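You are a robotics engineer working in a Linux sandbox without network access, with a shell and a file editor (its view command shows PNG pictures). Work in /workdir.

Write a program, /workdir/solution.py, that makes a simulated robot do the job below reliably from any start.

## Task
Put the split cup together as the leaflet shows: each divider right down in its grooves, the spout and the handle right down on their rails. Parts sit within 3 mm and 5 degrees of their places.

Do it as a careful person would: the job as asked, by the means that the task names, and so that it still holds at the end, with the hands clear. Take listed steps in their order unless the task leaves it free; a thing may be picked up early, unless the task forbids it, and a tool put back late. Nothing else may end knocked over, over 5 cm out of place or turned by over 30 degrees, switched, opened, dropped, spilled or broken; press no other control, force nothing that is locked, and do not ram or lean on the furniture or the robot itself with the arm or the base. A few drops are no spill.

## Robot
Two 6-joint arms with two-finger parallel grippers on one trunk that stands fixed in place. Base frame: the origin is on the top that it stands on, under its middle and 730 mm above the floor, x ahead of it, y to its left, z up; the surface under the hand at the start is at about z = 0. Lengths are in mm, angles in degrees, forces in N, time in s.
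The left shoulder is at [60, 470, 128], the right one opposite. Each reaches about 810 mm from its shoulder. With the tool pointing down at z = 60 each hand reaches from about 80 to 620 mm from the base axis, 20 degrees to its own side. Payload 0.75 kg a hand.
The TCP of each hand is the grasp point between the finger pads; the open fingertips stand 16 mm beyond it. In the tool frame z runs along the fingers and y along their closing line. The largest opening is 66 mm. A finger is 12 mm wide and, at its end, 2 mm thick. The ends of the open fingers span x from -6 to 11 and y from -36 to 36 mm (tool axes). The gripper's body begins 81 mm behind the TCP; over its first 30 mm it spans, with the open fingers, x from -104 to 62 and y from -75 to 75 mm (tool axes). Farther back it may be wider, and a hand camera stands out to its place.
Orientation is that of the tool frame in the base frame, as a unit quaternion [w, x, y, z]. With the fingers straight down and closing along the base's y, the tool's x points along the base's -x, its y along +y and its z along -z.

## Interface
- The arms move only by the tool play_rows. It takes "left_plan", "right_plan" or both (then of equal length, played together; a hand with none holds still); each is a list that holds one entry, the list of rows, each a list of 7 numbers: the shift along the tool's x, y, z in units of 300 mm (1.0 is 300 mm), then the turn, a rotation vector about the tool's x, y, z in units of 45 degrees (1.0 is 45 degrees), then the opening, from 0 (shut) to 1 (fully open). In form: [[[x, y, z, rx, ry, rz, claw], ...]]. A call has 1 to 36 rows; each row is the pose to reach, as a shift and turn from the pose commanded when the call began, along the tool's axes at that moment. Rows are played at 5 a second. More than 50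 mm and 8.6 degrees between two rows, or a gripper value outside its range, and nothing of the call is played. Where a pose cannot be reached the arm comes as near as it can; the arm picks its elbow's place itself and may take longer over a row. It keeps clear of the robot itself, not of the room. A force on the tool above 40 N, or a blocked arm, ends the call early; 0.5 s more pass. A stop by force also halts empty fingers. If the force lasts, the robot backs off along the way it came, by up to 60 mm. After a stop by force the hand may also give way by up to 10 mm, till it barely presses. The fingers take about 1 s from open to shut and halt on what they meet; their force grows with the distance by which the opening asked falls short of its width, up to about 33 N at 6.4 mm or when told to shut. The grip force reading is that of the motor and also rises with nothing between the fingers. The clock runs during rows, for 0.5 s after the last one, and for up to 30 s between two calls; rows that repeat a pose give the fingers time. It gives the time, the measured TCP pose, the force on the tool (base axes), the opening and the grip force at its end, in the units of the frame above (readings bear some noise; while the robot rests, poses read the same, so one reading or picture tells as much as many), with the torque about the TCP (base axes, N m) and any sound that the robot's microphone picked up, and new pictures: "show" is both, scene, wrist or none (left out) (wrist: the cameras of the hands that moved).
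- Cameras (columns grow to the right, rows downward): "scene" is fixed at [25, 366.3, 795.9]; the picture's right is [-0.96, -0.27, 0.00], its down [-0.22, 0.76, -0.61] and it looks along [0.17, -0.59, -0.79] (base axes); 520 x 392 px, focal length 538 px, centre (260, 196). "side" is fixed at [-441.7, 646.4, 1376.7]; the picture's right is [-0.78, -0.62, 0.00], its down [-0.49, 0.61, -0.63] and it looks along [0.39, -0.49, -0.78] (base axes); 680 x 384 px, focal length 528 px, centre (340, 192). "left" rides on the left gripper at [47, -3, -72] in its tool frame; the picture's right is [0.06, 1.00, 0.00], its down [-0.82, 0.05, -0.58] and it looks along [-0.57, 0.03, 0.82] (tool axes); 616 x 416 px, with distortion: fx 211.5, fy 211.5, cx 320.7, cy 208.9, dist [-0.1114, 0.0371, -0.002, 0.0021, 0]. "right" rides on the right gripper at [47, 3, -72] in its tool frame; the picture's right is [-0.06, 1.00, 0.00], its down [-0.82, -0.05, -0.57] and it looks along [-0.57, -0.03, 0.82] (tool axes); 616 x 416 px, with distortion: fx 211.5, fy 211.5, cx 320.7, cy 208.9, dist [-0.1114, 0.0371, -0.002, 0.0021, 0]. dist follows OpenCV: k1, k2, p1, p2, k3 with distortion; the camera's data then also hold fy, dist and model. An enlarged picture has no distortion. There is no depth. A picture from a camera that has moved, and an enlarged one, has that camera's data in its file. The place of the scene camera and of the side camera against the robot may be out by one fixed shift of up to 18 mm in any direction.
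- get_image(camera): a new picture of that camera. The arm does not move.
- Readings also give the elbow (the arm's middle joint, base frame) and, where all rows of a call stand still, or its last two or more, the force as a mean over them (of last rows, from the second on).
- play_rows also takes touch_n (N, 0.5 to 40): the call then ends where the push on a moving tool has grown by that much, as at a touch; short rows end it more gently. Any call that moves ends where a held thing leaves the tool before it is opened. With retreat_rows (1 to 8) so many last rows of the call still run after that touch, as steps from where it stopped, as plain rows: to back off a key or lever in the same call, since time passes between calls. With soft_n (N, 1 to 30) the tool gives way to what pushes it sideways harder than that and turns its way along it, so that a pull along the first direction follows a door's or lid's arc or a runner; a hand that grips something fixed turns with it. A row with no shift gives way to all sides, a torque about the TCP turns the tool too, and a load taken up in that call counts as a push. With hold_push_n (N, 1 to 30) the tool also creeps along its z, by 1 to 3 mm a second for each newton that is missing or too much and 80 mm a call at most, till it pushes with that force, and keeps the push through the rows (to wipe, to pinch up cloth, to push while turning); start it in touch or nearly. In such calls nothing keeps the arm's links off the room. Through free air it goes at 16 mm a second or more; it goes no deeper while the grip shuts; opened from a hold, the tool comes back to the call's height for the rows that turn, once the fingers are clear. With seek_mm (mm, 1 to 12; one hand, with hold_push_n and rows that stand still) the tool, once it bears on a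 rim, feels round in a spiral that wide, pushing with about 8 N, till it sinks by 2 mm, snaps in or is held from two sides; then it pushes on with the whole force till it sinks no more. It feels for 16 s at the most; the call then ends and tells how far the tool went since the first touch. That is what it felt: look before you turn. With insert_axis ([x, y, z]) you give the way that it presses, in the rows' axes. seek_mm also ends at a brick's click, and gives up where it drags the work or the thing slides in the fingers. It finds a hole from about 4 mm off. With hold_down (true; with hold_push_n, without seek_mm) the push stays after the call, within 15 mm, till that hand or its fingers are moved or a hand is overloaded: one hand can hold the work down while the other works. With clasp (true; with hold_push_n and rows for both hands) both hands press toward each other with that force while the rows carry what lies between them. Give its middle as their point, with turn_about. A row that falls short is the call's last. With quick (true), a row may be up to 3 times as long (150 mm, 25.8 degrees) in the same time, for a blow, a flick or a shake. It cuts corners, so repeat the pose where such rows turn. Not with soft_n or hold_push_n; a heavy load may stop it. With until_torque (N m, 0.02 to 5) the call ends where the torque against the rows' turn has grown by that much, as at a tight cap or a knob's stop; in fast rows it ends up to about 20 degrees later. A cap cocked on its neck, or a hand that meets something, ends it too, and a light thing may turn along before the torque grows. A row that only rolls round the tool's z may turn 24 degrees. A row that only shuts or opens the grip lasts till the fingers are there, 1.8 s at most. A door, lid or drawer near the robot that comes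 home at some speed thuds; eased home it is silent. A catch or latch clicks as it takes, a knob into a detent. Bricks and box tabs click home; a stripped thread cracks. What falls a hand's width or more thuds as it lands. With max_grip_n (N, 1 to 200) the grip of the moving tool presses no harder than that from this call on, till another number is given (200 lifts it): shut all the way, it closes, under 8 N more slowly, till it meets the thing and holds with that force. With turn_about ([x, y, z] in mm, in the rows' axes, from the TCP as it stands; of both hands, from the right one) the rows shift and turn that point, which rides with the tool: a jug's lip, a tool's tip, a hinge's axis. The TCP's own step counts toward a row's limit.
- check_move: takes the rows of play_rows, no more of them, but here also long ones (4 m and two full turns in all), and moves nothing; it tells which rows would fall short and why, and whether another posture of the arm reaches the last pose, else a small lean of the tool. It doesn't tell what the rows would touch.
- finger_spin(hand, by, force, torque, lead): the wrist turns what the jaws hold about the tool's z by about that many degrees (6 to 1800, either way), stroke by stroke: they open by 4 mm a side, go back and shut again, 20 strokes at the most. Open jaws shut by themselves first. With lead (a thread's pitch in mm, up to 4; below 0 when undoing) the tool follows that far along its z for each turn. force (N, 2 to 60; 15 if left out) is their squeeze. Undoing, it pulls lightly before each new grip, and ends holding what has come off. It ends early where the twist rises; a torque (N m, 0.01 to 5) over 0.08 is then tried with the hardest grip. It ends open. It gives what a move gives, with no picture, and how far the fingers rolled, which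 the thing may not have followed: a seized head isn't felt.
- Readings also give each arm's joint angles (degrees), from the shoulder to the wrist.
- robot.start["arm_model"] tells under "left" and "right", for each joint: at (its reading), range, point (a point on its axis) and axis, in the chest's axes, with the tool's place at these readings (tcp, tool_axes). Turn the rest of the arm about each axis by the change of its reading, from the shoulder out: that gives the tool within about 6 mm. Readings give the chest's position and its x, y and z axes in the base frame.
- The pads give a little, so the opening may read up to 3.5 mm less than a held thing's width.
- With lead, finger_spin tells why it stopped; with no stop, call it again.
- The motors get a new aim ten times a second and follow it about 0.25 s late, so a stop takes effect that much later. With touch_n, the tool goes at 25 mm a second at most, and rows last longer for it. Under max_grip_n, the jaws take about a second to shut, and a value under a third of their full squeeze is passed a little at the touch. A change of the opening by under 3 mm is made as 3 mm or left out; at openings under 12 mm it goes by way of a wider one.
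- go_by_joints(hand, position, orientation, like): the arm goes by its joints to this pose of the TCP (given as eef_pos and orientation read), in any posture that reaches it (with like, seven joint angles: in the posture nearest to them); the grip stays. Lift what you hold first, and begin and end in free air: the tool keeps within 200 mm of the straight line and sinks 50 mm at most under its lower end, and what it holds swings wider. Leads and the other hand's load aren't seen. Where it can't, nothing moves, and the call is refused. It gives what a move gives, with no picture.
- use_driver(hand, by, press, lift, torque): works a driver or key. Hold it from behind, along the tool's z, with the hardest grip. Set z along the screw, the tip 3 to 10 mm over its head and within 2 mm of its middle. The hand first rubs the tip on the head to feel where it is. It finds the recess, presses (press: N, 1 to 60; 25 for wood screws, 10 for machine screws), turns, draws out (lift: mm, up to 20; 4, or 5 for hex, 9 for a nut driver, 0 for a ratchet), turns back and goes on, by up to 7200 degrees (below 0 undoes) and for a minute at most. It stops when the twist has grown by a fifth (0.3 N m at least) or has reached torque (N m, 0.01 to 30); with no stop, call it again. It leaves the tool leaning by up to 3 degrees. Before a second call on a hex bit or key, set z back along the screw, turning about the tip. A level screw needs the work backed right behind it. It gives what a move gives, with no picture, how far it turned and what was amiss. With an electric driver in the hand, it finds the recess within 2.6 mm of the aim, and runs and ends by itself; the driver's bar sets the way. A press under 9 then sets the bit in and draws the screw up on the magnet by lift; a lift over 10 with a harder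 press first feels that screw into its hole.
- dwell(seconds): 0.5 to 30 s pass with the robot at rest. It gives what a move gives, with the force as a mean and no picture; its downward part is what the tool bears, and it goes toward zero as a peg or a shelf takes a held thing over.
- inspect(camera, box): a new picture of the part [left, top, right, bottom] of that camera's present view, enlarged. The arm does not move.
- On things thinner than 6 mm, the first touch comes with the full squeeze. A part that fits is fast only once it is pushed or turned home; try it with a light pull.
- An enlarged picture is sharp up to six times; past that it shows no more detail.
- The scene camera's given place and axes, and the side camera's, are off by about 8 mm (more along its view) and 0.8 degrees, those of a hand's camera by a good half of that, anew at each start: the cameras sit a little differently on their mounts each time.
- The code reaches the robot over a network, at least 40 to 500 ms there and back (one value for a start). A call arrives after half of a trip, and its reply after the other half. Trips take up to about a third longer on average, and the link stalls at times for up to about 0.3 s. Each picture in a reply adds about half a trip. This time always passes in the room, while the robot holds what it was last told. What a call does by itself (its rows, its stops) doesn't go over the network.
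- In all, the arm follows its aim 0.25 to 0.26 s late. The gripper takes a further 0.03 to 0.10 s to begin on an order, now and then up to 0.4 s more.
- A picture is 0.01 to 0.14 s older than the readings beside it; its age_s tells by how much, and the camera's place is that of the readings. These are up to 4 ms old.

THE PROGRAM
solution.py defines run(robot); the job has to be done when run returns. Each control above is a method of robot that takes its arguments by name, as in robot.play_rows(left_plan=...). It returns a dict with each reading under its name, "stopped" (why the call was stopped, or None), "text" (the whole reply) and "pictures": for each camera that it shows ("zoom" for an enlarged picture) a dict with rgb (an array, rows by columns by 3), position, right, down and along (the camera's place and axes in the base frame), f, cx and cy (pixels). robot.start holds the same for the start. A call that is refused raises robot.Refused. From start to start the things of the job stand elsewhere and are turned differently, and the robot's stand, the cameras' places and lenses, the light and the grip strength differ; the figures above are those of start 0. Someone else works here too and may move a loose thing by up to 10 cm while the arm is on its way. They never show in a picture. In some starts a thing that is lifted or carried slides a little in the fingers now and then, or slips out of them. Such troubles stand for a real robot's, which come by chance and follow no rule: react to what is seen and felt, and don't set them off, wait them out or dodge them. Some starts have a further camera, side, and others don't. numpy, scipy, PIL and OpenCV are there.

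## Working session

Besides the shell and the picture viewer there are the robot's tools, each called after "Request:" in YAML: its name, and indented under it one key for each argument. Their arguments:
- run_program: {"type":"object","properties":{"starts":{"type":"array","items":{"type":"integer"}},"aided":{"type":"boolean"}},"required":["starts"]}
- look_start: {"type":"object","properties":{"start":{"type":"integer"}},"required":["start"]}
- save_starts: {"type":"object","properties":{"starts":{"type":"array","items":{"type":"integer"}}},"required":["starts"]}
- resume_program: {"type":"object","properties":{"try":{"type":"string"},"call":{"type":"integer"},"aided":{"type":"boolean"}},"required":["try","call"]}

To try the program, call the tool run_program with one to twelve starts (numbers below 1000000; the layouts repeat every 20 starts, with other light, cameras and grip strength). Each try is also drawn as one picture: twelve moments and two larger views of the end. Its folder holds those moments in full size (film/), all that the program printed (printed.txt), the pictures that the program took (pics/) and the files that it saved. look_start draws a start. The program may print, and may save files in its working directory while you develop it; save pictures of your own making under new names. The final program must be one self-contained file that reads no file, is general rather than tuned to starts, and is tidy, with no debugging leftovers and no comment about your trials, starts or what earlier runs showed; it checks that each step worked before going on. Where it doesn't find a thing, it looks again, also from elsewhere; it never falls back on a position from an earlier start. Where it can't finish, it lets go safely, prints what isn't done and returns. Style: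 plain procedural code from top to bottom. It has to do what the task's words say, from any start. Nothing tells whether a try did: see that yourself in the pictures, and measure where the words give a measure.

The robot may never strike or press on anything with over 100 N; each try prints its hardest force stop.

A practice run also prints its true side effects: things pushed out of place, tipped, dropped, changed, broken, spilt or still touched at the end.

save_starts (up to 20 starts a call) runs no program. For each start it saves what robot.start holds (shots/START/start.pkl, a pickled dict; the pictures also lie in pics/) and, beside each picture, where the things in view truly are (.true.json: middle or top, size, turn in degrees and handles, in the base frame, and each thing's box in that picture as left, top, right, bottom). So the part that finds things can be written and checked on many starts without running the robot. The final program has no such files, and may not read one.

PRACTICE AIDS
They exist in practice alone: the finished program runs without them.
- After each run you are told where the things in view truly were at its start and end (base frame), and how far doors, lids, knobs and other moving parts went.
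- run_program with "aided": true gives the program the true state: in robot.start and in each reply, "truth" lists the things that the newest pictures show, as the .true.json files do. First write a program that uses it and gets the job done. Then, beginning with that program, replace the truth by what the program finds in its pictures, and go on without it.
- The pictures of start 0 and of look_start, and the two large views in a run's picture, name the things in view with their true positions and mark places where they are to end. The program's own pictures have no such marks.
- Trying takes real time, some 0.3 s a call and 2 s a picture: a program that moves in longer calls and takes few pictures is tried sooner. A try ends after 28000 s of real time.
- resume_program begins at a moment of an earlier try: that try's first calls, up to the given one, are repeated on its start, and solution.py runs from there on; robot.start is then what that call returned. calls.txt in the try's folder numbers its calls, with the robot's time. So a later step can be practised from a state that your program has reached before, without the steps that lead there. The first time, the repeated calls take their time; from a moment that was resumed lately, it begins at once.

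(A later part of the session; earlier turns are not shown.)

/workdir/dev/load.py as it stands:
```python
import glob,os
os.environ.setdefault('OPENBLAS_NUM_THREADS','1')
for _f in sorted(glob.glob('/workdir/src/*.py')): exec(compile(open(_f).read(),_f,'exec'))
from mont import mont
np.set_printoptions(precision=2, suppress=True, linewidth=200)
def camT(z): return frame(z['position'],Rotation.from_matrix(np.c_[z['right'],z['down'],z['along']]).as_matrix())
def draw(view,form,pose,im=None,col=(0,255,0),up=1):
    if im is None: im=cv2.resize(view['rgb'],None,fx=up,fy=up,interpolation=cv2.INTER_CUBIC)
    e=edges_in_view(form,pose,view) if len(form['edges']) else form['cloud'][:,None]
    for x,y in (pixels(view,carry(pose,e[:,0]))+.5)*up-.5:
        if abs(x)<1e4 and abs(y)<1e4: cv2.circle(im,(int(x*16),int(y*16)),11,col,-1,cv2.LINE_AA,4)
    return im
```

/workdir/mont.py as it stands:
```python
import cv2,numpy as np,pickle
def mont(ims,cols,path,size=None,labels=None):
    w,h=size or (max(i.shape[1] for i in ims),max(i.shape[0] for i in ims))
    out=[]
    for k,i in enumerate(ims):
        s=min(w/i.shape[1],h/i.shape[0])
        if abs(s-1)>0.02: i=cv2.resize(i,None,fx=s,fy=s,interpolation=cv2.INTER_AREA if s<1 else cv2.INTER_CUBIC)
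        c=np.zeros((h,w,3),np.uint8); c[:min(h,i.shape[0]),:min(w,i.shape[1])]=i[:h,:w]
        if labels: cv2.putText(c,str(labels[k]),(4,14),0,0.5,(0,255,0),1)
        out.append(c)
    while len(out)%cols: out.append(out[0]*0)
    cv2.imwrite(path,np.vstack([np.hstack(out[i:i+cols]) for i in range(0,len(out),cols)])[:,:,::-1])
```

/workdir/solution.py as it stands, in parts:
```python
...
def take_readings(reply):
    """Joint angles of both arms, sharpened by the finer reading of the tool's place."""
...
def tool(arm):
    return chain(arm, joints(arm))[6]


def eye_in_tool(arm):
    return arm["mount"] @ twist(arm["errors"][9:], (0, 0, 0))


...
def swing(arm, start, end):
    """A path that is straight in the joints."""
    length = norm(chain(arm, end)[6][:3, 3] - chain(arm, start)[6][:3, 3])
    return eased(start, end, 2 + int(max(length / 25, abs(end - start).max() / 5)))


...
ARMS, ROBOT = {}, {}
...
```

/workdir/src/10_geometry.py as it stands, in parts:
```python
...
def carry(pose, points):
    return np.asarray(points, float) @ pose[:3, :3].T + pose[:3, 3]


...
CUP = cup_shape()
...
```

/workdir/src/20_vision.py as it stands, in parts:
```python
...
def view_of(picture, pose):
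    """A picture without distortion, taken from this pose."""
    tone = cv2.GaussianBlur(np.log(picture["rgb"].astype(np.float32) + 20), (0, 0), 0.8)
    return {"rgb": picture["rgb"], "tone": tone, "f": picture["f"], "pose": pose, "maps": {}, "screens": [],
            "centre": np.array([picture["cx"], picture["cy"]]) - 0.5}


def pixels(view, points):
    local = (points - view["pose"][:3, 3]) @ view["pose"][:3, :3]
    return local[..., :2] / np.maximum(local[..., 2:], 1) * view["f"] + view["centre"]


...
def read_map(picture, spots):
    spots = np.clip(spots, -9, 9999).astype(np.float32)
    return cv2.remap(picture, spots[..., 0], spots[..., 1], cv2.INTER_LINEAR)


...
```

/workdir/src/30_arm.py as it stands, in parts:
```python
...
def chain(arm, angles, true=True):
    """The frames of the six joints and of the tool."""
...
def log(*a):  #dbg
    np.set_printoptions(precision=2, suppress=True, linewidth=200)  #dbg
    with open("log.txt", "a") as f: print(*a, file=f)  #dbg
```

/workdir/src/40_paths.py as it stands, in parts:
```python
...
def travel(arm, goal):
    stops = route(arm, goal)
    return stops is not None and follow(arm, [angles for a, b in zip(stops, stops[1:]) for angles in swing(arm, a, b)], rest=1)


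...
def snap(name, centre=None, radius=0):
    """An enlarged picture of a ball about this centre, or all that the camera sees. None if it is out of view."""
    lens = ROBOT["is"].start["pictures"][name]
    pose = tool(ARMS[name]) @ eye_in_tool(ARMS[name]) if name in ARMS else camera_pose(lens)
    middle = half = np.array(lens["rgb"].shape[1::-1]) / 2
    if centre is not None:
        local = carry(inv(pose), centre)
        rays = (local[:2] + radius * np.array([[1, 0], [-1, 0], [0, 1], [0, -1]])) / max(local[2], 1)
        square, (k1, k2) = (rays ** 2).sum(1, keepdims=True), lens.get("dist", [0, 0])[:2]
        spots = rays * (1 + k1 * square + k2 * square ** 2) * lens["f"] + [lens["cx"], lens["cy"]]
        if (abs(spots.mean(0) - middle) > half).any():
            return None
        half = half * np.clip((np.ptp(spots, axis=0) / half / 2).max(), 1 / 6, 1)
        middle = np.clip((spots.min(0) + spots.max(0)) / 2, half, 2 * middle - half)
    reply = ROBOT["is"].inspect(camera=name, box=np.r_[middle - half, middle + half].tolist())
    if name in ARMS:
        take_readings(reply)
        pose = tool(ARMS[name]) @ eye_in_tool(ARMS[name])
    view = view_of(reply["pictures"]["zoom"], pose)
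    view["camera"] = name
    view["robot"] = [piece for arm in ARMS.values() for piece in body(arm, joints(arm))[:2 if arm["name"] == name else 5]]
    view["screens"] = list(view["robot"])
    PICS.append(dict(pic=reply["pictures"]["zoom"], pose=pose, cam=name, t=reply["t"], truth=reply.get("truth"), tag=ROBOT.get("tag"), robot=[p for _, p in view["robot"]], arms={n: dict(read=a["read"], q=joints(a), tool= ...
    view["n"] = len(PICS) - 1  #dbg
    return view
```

Request:
run_program:
  starts: [0,9,10,12,4]
  aided: true

```text
start 0: the program ran to its end; ended at 7 s after 3 calls; force stops 0; side effects: none; picture: runs/007_start0/film.png
truly, at the start (base frame, mm): narrow divider middle [170.0, -235.0, 58.0], turned -90.0 degrees; medium divider middle [316.0, 110.0, 58.0], turned -90.0 degrees; wide divider middle [170.0, 35.0, 58.0], turned -90.0 degrees; medium divider middle [246.0, -310.0, 58.0], turned -90.0 degrees; narrow divider middle [245.0, 110.0, 58.0], turned -90.0 degrees; cup handle middle [321.0, -168.0, 37.0], turned 57.0 degrees; pouring spout middle [388.0, -9.0, 13.0], turned -164.0 degrees; split cup middle [220.0, -100.0, 51.0], turned -90.0 degrees; split cup leaflet middle [508.0, -66.0, 133.0], turned -90.0 degrees; cup parts board middle [240.0, -100.0, 18.0], turned -90.0 degrees; yellow poured coaster middle [375.0, 435.0, 4.0], turned -97.0 degrees; purple poured coaster middle [215.0, 445.0, 4.0], turned -86.0 degrees
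truly, at the end (base frame, mm): narrow divider middle [170.0, -235.0, 58.0], turned -90.0 degrees; medium divider middle [316.0, 110.0, 58.0], turned -90.0 degrees; wide divider middle [170.0, 35.0, 58.0], turned -90.0 degrees; medium divider middle [246.0, -310.0, 58.0], turned -90.0 degrees; narrow divider middle [245.0, 110.0, 58.0], turned -90.0 degrees; cup handle middle [321.0, -168.0, 37.0], turned 57.0 degrees; pouring spout middle [388.0, -9.0, 13.0], turned -164.0 degrees; purple poured coaster middle [215.0, 445.0, 4.0], turned -86.0 degrees; yellow poured coaster middle [375.0, 435.0, 4.0], turned -97.0 degrees; orange poured coaster middle [225.0, -640.0, 4.0], turned -93.0 degrees; split cup middle [220.0, -100.0, 51.0], turned -90.0 degrees; green poured coaster middle [535.0, 450.0, 4.0], turned -88.0 degrees; blue poured coaster middle [385.0, -650.0, 4.0], turned -84.0 degrees; cup parts board middle [240.0, -100.0, 18.0], turned -90.0 degrees

start 9: the program ran to its end; ended at 7 s after 3 calls; force stops 0; side effects: none; picture: runs/007_start9/film.png
truly, at the start (base frame, mm): narrow divider middle [220.0, -235.0, 58.0], turned -90.0 degrees; medium divider middle [366.0, 110.0, 58.0], turned -90.0 degrees; wide divider middle [220.0, 35.0, 58.0], turned -90.0 degrees; medium divider middle [296.0, -310.0, 58.0], turned -90.0 degrees; narrow divider middle [295.0, 110.0, 58.0], turned -90.0 degrees; cup handle middle [444.0, -173.0, 10.0], turned 97.0 degrees; pouring spout middle [399.0, -64.0, 31.0], turned -175.0 degrees; split cup middle [270.0, -100.0, 51.0], turned -90.0 degrees; cup parts board middle [290.0, -100.0, 18.0], turned -90.0 degrees; split cup leaflet middle [567.0, -85.0, 133.0], turned -87.0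 degrees; yellow poured coaster middle [425.0, 435.0, 4.0], turned -97.0 degrees; purple poured coaster middle [265.0, 445.0, 4.0], turned -86.0 degrees
truly, at the end (base frame, mm): narrow divider middle [220.0, -235.0, 58.0], turned -90.0 degrees; medium divider middle [366.0, 110.0, 58.0], turned -90.0 degrees; wide divider middle [220.0, 35.0, 58.0], turned -90.0 degrees; medium divider middle [296.0, -310.0, 58.0], turned -90.0 degrees; narrow divider middle [295.0, 110.0, 58.0], turned -90.0 degrees; cup handle middle [444.0, -173.0, 10.0], turned 97.0 degrees; pouring spout middle [399.0, -64.0, 31.0], turned -175.0 degrees; purple poured coaster middle [265.0, 445.0, 4.0], turned -86.0 degrees; yellow poured coaster middle [425.0, 435.0, 4.0], turned -97.0 degrees; orange poured coaster middle [275.0, -640.0, 4.0], turned -93.0 degrees; split cup middle [270.0, -100.0, 51.0], turned -90.0 degrees; blue poured coaster middle [435.0, -650.0, 4.0], turned -84.0 degrees; cup parts board middle [290.0, -100.0, 18.0], turned -90.0 degrees; green poured coaster middle [585.0, 450.0, 4.0], turned -88.0 degrees

start 10: the program ran to its end; ended at 7 s after 3 calls; force stops 0; side effects: none; picture: runs/007_start10/film.png
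truly, at the start (base frame, mm): narrow divider middle [270.0, -235.0, 58.0], turned -90.0 degrees; medium divider middle [416.0, 110.0, 58.0], turned -90.0 degrees; wide divider middle [270.0, 35.0, 58.0], turned -90.0 degrees; medium divider middle [346.0, -310.0, 58.0], turned -90.0 degrees; narrow divider middle [345.0, 110.0, 58.0], turned -90.0 degrees; cup handle middle [433.0, -204.0, 37.0], turned -61.0 degrees; pouring spout middle [489.0, -21.0, 11.0], turned 67.0 degrees; split cup middle [320.0, -100.0, 51.0], turned -90.0 degrees; cup parts board middle [340.0, -100.0, 18.0], turned -90.0 degrees; split cup leaflet middle [609.0, -158.0, 133.0], turned -88.0 degrees
truly, at the end (base frame, mm): narrow divider middle [270.0, -235.0, 58.0], turned -90.0 degrees; medium divider middle [416.0, 110.0, 58.0], turned -90.0 degrees; wide divider middle [270.0, 35.0, 58.0], turned -90.0 degrees; medium divider middle [346.0, -310.0, 58.0], turned -90.0 degrees; narrow divider middle [345.0, 110.0, 58.0], turned -90.0 degrees; cup handle middle [433.0, -204.0, 37.0], turned -61.0 degrees; pouring spout middle [489.0, -21.0, 11.0], turned 67.0 degrees; purple poured coaster middle [315.0, 445.0, 4.0], turned -86.0 degrees; yellow poured coaster middle [475.0, 435.0, 4.0], turned -97.0 degrees; orange poured coaster middle [325.0, -640.0, 4.0], turned -93.0 degrees; split cup middle [320.0, -100.0, 51.0], turned -90.0 degrees; cup parts board middle [340.0, -100.0, 18.0], turned -90.0 degrees; blue poured coaster middle [485.0, -650.0, 4.0], turned -84.0 degrees

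start 12: the program ran to its end; ended at 7 s after 3 calls; force stops 0; side effects: none; picture: runs/007_start12/film.png
truly, at the start (base frame, mm): narrow divider middle [170.0, -185.0, 58.0], turned -90.0 degrees; medium divider middle [316.0, 160.0, 58.0], turned -90.0 degrees; wide divider middle [170.0, 85.0, 58.0], turned -90.0 degrees; medium divider middle [246.0, -260.0, 58.0], turned -90.0 degrees; narrow divider middle [245.0, 160.0, 58.0], turned -90.0 degrees; cup handle middle [297.0, -165.0, 37.0], turned 96.0 degrees; pouring spout middle [389.0, -5.0, 8.0], turned -2.0 degrees; split cup middle [220.0, -50.0, 51.0], turned -90.0 degrees; cup parts board middle [240.0, -50.0, 18.0], turned -90.0 degrees; split cup leaflet middle [515.0, -172.0, 133.0], turned -87.0 degrees; yellow poured coaster middle [375.0, 485.0, 4.0], turned -97.0 degrees; purple poured coaster middle [215.0, 495.0, 4.0], turned -86.0 degrees
truly, at the end (base frame, mm): narrow divider middle [170.0, -185.0, 58.0], turned -90.0 degrees; medium divider middle [316.0, 160.0, 58.0], turned -90.0 degrees; wide divider middle [170.0, 85.0, 58.0], turned -90.0 degrees; medium divider middle [246.0, -260.0, 58.0], turned -90.0 degrees; narrow divider middle [245.0, 160.0, 58.0], turned -90.0 degrees; cup handle middle [297.0, -165.0, 37.0], turned 96.0 degrees; pouring spout middle [389.0, -5.0, 8.0], turned -2.0 degrees; purple poured coaster middle [215.0, 495.0, 4.0], turned -86.0 degrees; yellow poured coaster middle [375.0, 485.0, 4.0], turned -97.0 degrees; orange poured coaster middle [225.0, -590.0, 4.0], turned -93.0 degrees; blue poured coaster middle [385.0, -600.0, 4.0], turned -84.0 degrees; split cup leaflet middle [515.0, -172.0, 133.0], turned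 -87.0 degrees; green poured coaster middle [535.0, 500.0, 4.0], turned -88.0 degrees; split cup middle [220.0, -50.0, 51.0], turned -90.0 degrees; red poured coaster middle [545.0, -585.0, 4.0], turned -95.0 degrees

start 4: the program ran to its end; ended at 8 s after 3 calls; force stops 0; side effects: none; picture: runs/007_start4/film.png
truly, at the start (base frame, mm): narrow divider middle [220.0, -235.0, 58.0], turned -90.0 degrees; medium divider middle [366.0, 110.0, 58.0], turned -90.0 degrees; wide divider middle [220.0, 35.0, 58.0], turned -90.0 degrees; medium divider middle [296.0, -310.0, 58.0], turned -90.0 degrees; narrow divider middle [295.0, 110.0, 58.0], turned -90.0 degrees; cup handle middle [408.0, -192.0, 37.0], turned 175.0 degrees; pouring spout middle [403.0, -21.0, 31.0], turned -147.0 degrees; split cup middle [270.0, -100.0, 51.0], turned -90.0 degrees; split cup leaflet middle [550.0, -42.0, 133.0], turned -92.0 degrees; cup parts board middle [290.0, -100.0, 18.0], turned -90.0 degrees
truly, at the end (base frame, mm): narrow divider middle [220.0, -235.0, 58.0], turned -90.0 degrees; medium divider middle [366.0, 110.0, 58.0], turned -90.0 degrees; wide divider middle [220.0, 35.0, 58.0], turned -90.0 degrees; medium divider middle [296.0, -310.0, 58.0], turned -90.0 degrees; narrow divider middle [295.0, 110.0, 58.0], turned -90.0 degrees; cup handle middle [408.0, -192.0, 37.0], turned 175.0 degrees; pouring spout middle [403.0, -21.0, 31.0], turned -147.0 degrees; purple poured coaster middle [265.0, 445.0, 4.0], turned -86.0 degrees; yellow poured coaster middle [425.0, 435.0, 4.0], turned -97.0 degrees; orange poured coaster middle [275.0, -640.0, 4.0], turned -93.0 degrees; split cup middle [270.0, -100.0, 51.0], turned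 -90.0 degrees; cup parts board middle [290.0, -100.0, 18.0], turned -90.0 degrees; blue poured coaster middle [435.0, -650.0, 4.0], turned -84.0 degrees; green poured coaster middle [585.0, 450.0, 4.0], turned -88.0 degrees
```

```bash
cd /workdir && cat runs/007_start0/log.txt; cat runs/007_start0/calls.txt
```

```text
park True
park True
Traceback (most recent call last):
  File "solution.py", line 769, in run
    try: run1(robot)
         ~~~~^^^^^^^
  File "solution.py", line 779, in run1
    cup=find_cup()
  File "solution.py", line 707, in find_cup
    for place in cup_places(snap(name)):
                            ~~~~^^^^^^
  File "solution.py", line 660, in snap
    PICS.append(dict(pic=reply["pictures"]["zoom"], pose=pose, cam=name, t=reply["t"], truth=reply.get("truth"), tag=ROBOT.get("tag"), robot=[p for _, p in view["robot"]], arms={n: dict(read=a["read"], q=joints(a), tool=tool(a), width=a["width"], errors=a["errors"]) for n, a in ARMS.items()}))  #dbg
                                                                           ~~~~~^^^^^
KeyError: 't'

1 3.6 s play_rows
2 6.5 s play_rows
3 6.6 s inspect
```

```bash
cd /workdir && python - <<'E'
s=open('src/40_paths.py').read()
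s=s.replace('''    if name in ARMS:
        take_readings(reply)
        pose = tool(ARMS[name]) @ eye_in_tool(ARMS[name])
''','').replace('t=reply["t"], ','').replace("swing(arm, a, b)], rest=1)","swing(arm, a, b)], rest=2)")
open('src/40_paths.py','w').write(s)
E
cat src/*.py dev/e6.py > solution.py
```

```text
(no output)
```

Request:
run_program:
  starts: [10]
  aided: true

```text
start 10: the program ran to its end; ended at 145 s after 56 calls; force stops 0; side effects: none; picture: runs/008_start10/film.png
truly, at the start (base frame, mm): narrow divider middle [270.0, -235.0, 58.0], turned -90.0 degrees; medium divider middle [416.0, 110.0, 58.0], turned -90.0 degrees; wide divider middle [270.0, 35.0, 58.0], turned -90.0 degrees; medium divider middle [346.0, -310.0, 58.0], turned -90.0 degrees; narrow divider middle [345.0, 110.0, 58.0], turned -90.0 degrees; cup handle middle [433.0, -204.0, 37.0], turned -61.0 degrees; pouring spout middle [489.0, -21.0, 11.0], turned 67.0 degrees; split cup middle [320.0, -100.0, 51.0], turned -90.0 degrees; cup parts board middle [340.0, -100.0, 18.0], turned -90.0 degrees; split cup leaflet middle [609.0, -158.0, 133.0], turned -88.0 degrees
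truly, at the end (base frame, mm): narrow divider middle [270.0, -235.0, 58.0], turned -90.0 degrees; medium divider middle [416.0, 110.0, 58.0], turned -90.0 degrees; wide divider middle [270.0, 35.0, 58.0], turned -90.0 degrees; medium divider middle [346.0, -310.0, 58.0], turned -90.0 degrees; narrow divider middle [345.0, 110.0, 58.0], turned -90.0 degrees; cup handle middle [433.0, -204.0, 37.0], turned -61.0 degrees; pouring spout middle [489.0, -21.0, 11.0], turned 67.0 degrees; split cup middle [320.0, -100.0, 51.0], turned -90.0 degrees; cup parts board middle [340.0, -100.0, 18.0], turned -90.0 degrees; split cup leaflet middle [609.0, -158.0, 133.0], turned -88.0 degrees
```

```bash
cd /workdir; cat runs/008_start10/log.txt
```

```text
park True
park True
cup scene [319.03 -99.06  11.  ] -0.7257608471671388 0.9157303370786517
sight left 2 0.63 [-12.45   1.71   6.59  -3.36  -1.29  -0.34]
sight left 3 0.85 [-2.12  0.86  5.93 -2.58  0.05  2.4 ]
sight left 4 0.88 [ 1.17 -1.76 -1.23 -0.53  0.21 -0.51]
sight left 5 0.86 [ 0.38  0.87 -0.73 -0.2   0.19 -0.01]
sight left 6 0.86 [-0.07 -0.04 -0.44 -0.07  0.15 -0.09]
sight left 7 0.85 [ 0.09  0.37 -0.48  0.03  0.17  0.04]
sight left 8 0.86 [ 0.53 -0.25  0.23  0.08 -0.07  0.05]
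errors [ 0.02  0.07  0.11 -2.14 -2.86 -0.49 -3.23  7.19  3.    0.31 -0.56 -1.44 -0.09  0.24  0.14]
cpu 6.311181811 [ 322.26 -106.26   11.  ]
sight right 9 0.62 [18.63 24.44 11.41 -7.08  0.86  7.86]
sight right 10 0.9 [-4.37 -6.51  0.81 -1.89 -0.14 -2.45]
sight right 11 0.93 [ 4.16  1.93 -1.66 -0.3   0.85  0.5 ]
sight right 12 0.93 [-1.17 -2.04 -2.04  0.46  0.02 -0.2 ]
sight right 13 0.88 [-0.91 -0.26 -0.96  0.04 -0.22 -0.11]
sight right 14 0.92 [ 0.79 -0.06  0.27 -0.06  0.01 -0.02]
sight right 15 0.92 [ 0.46  0.45  0.95 -0.   -0.1  -0.  ]
errors [-0.38  0.18  0.14 -1.67 -1.09  1.87 -6.71 -0.31  1.5  -1.14  0.44 -4.45 -0.48  0.14  0.2 ]
cpu 11.199038144000001 [ 325.61 -106.11   11.  ]
flip [np.float64(0.8844664940212622), np.float64(0.8337101354134937)]
watch True
sight left 16 0.85 [-0.26 -0.32  0.42  0.09 -0.13 -0.14]
watch True
sight right 17 0.94 [-0.45  0.44  0.71 -0.14 -0.07 -0.01]
world shift [ 5.61 -6.11  0.  ] -0.7257608471671388
```

```bash
cd /workdir && cat > t.py <<'E'
exec(open('dev/load.py').read())
M,P,A,R,T=pickle.load(open('runs/008_start10/log.pkl','rb'))
ims=[P[i]['pic']['rgb'] for i in (0,1,2,9,16,17,18,19)]+[p['pic']['rgb'] for p in P[20:]]
mont(ims,5,'v/a.png',size=(400,270),labels=[0,1,2,9,16,17,18,19]+list(range(20,40)))
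print([(p['pic']['f'],p['pic']['cx'],p['pic']['rgb'].shape) for p in (P[0],P[18])])
E
python t.py
```

```text
[(538.5, 260.0, (392, 520, 3)), (195.2, 314.6, (417, 616, 3))]
```

View /workdir/v/a.png

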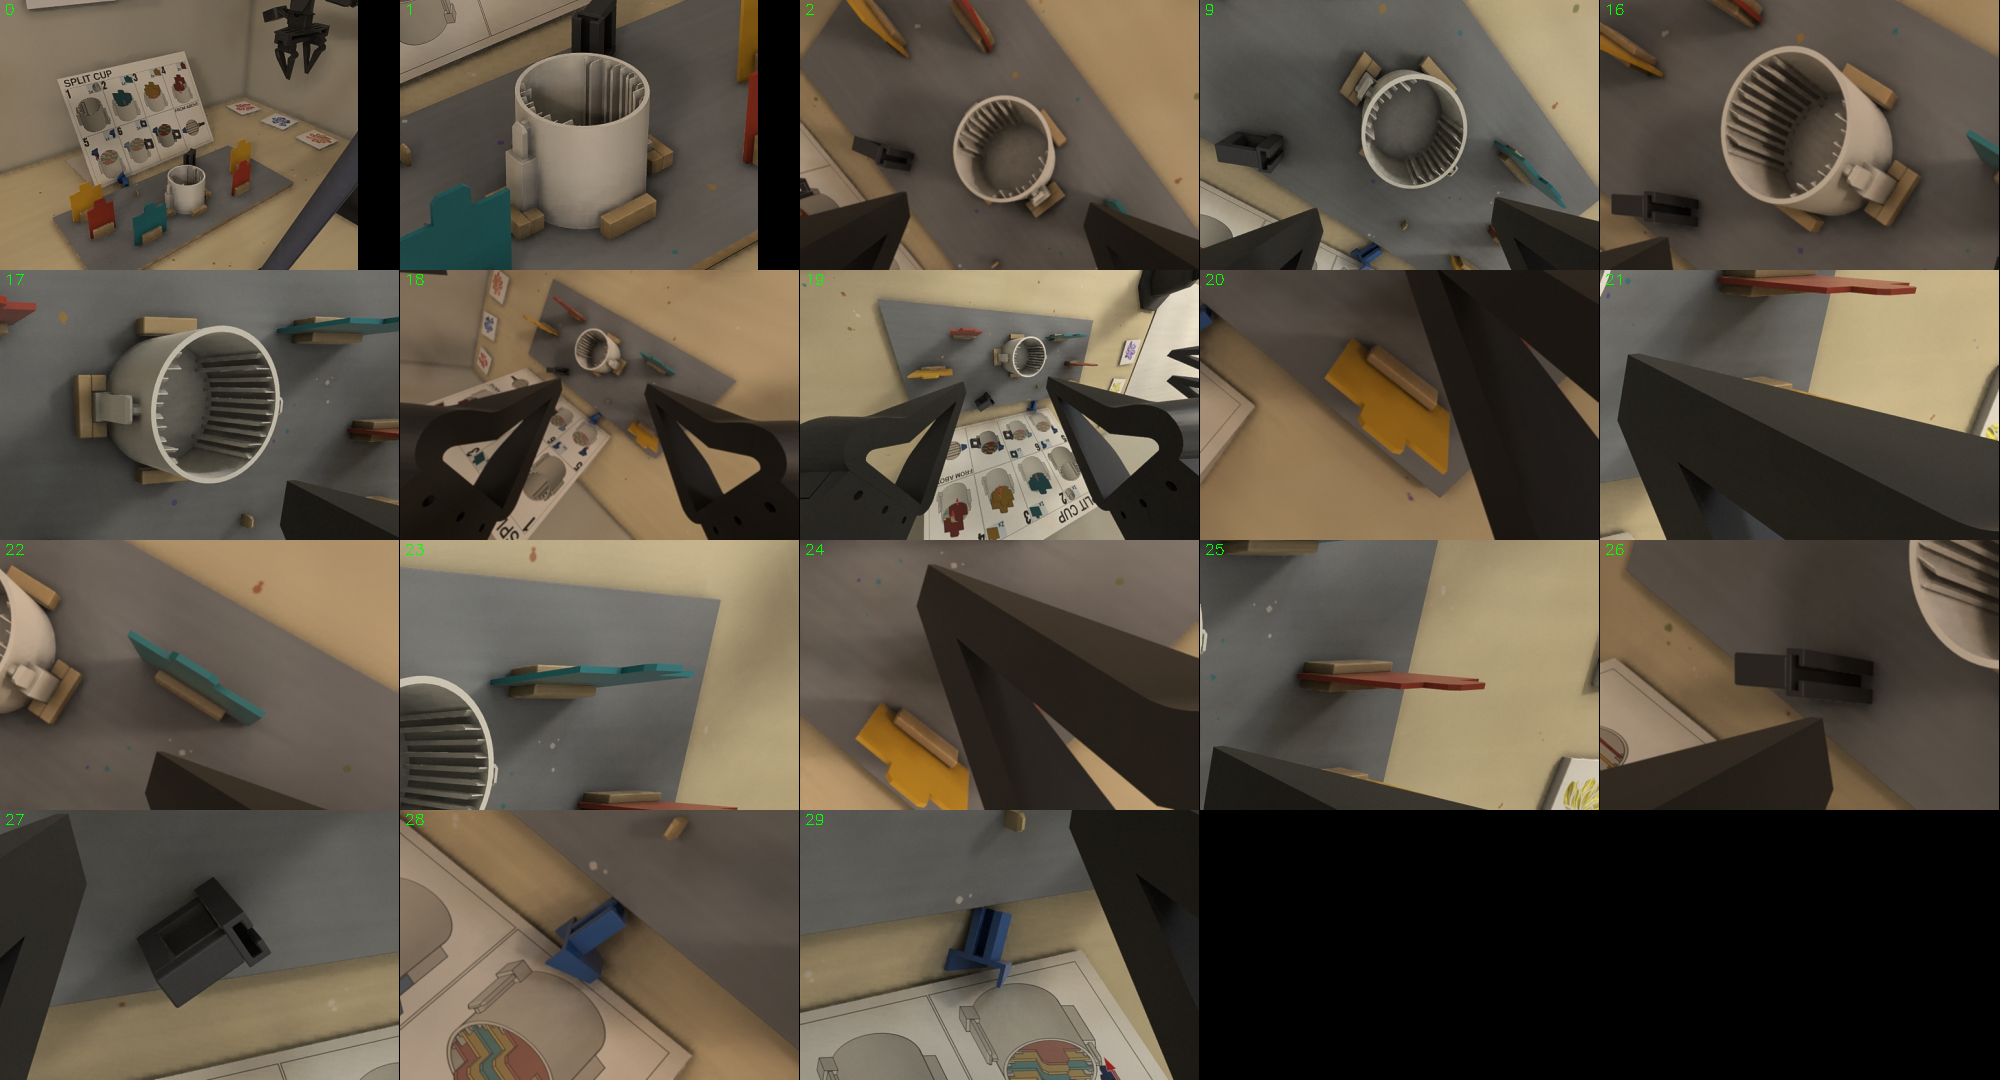

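```bash
cd /workdir && cat > t.py <<'E'
exec(open('dev/load.py').read())
M,P,A,R,T=pickle.load(open('runs/008_start10/log.pkl','rb'))
cup=R['cup']
def V(i):
    p=P[i]; a=A.get(p['cam'])
    v=view_of(p['pic'],chain(a,p['arms'][p['cam']]['read']+a['errors'][:6])[6]@eye_in_tool(a) if a else p['pose']); return v
W={}
for i in range(2,18):
    v=V(i); a=np.radians(np.arange(0,360,4)); pts=np.c_[42.5*np.cos(a),42.5*np.sin(a),80+0*a]
    w=np.median(read_map(v['rgb'],pixels(v,carry(cup,pts))[None])[0],0); W.setdefault(P[i]['cam'],[]).append(w)
    b=np.median(read_map(v['rgb'],pixels(v,carry(cup,pts*[2,2,0]))[None])[0],0)
    print(i,P[i]['cam'],w,b)
ims=[]
for i in (2,9): v=V(i); ims.append(draw(v,CUP,cup))
im=np.full((417,616,3),255,np.uint8)
for i in range(18,30):
    w=np.median(W[P[i]['cam']],0); x=cv2.GaussianBlur(P[i]['pic']['rgb'],(0,0),1)[::3,::3].reshape(-1,3); l=np.log((x+6)/w); u=l[:,0]-l[:,1]; vv=l[:,2]-l[:,1]
    im[np.clip(130-vv*130,0,416).astype(int),np.clip(308+u*130,0,615).astype(int)]=np.clip(x/w*230,0,255)
for k in np.arange(-2,2.1,.5): im[::6,int(308+k*130)]=0; im[np.clip(int(130-k*130),0,416),::6]=0
mont(ims+[im],3,'v/a.png')
E
python t.py
```

```text
2 left [179. 158. 135.] [83. 74. 66.]
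3 left [194. 172. 148.] [91.  81.  72.5]
4 left [178.5 158.  134.5] [69.5 61.5 54. ]
5 left [172. 152. 129.] [77.5 68.5 61.5]
6 left [186. 164. 140.] [90. 81. 72.]
7 left [184.5 163.5 140. ] [94.  85.5 75.5]
8 left [181.  159.5 136. ] [83.5 74.  66. ]
9 right [182.  174.5 158. ] [82.5 80.5 76.5]
10 right [191. 184. 168.] [81.  80.5 75. ]
11 right [179.5 173.  156.5] [74.5 72.  65.5]
12 right [191. 184. 167.] [80.5 79.  74. ]
13 right [201. 193. 176.] [94. 93. 89.]
14 right [176. 170. 154.] [74.5 74.  70. ]
15 right [187.5 181.  164. ] [82.5 81.5 76.5]
16 left [177. 156. 133.] [84. 75. 67.]
17 right [189. 182. 166.] [88. 86. 81.]
```

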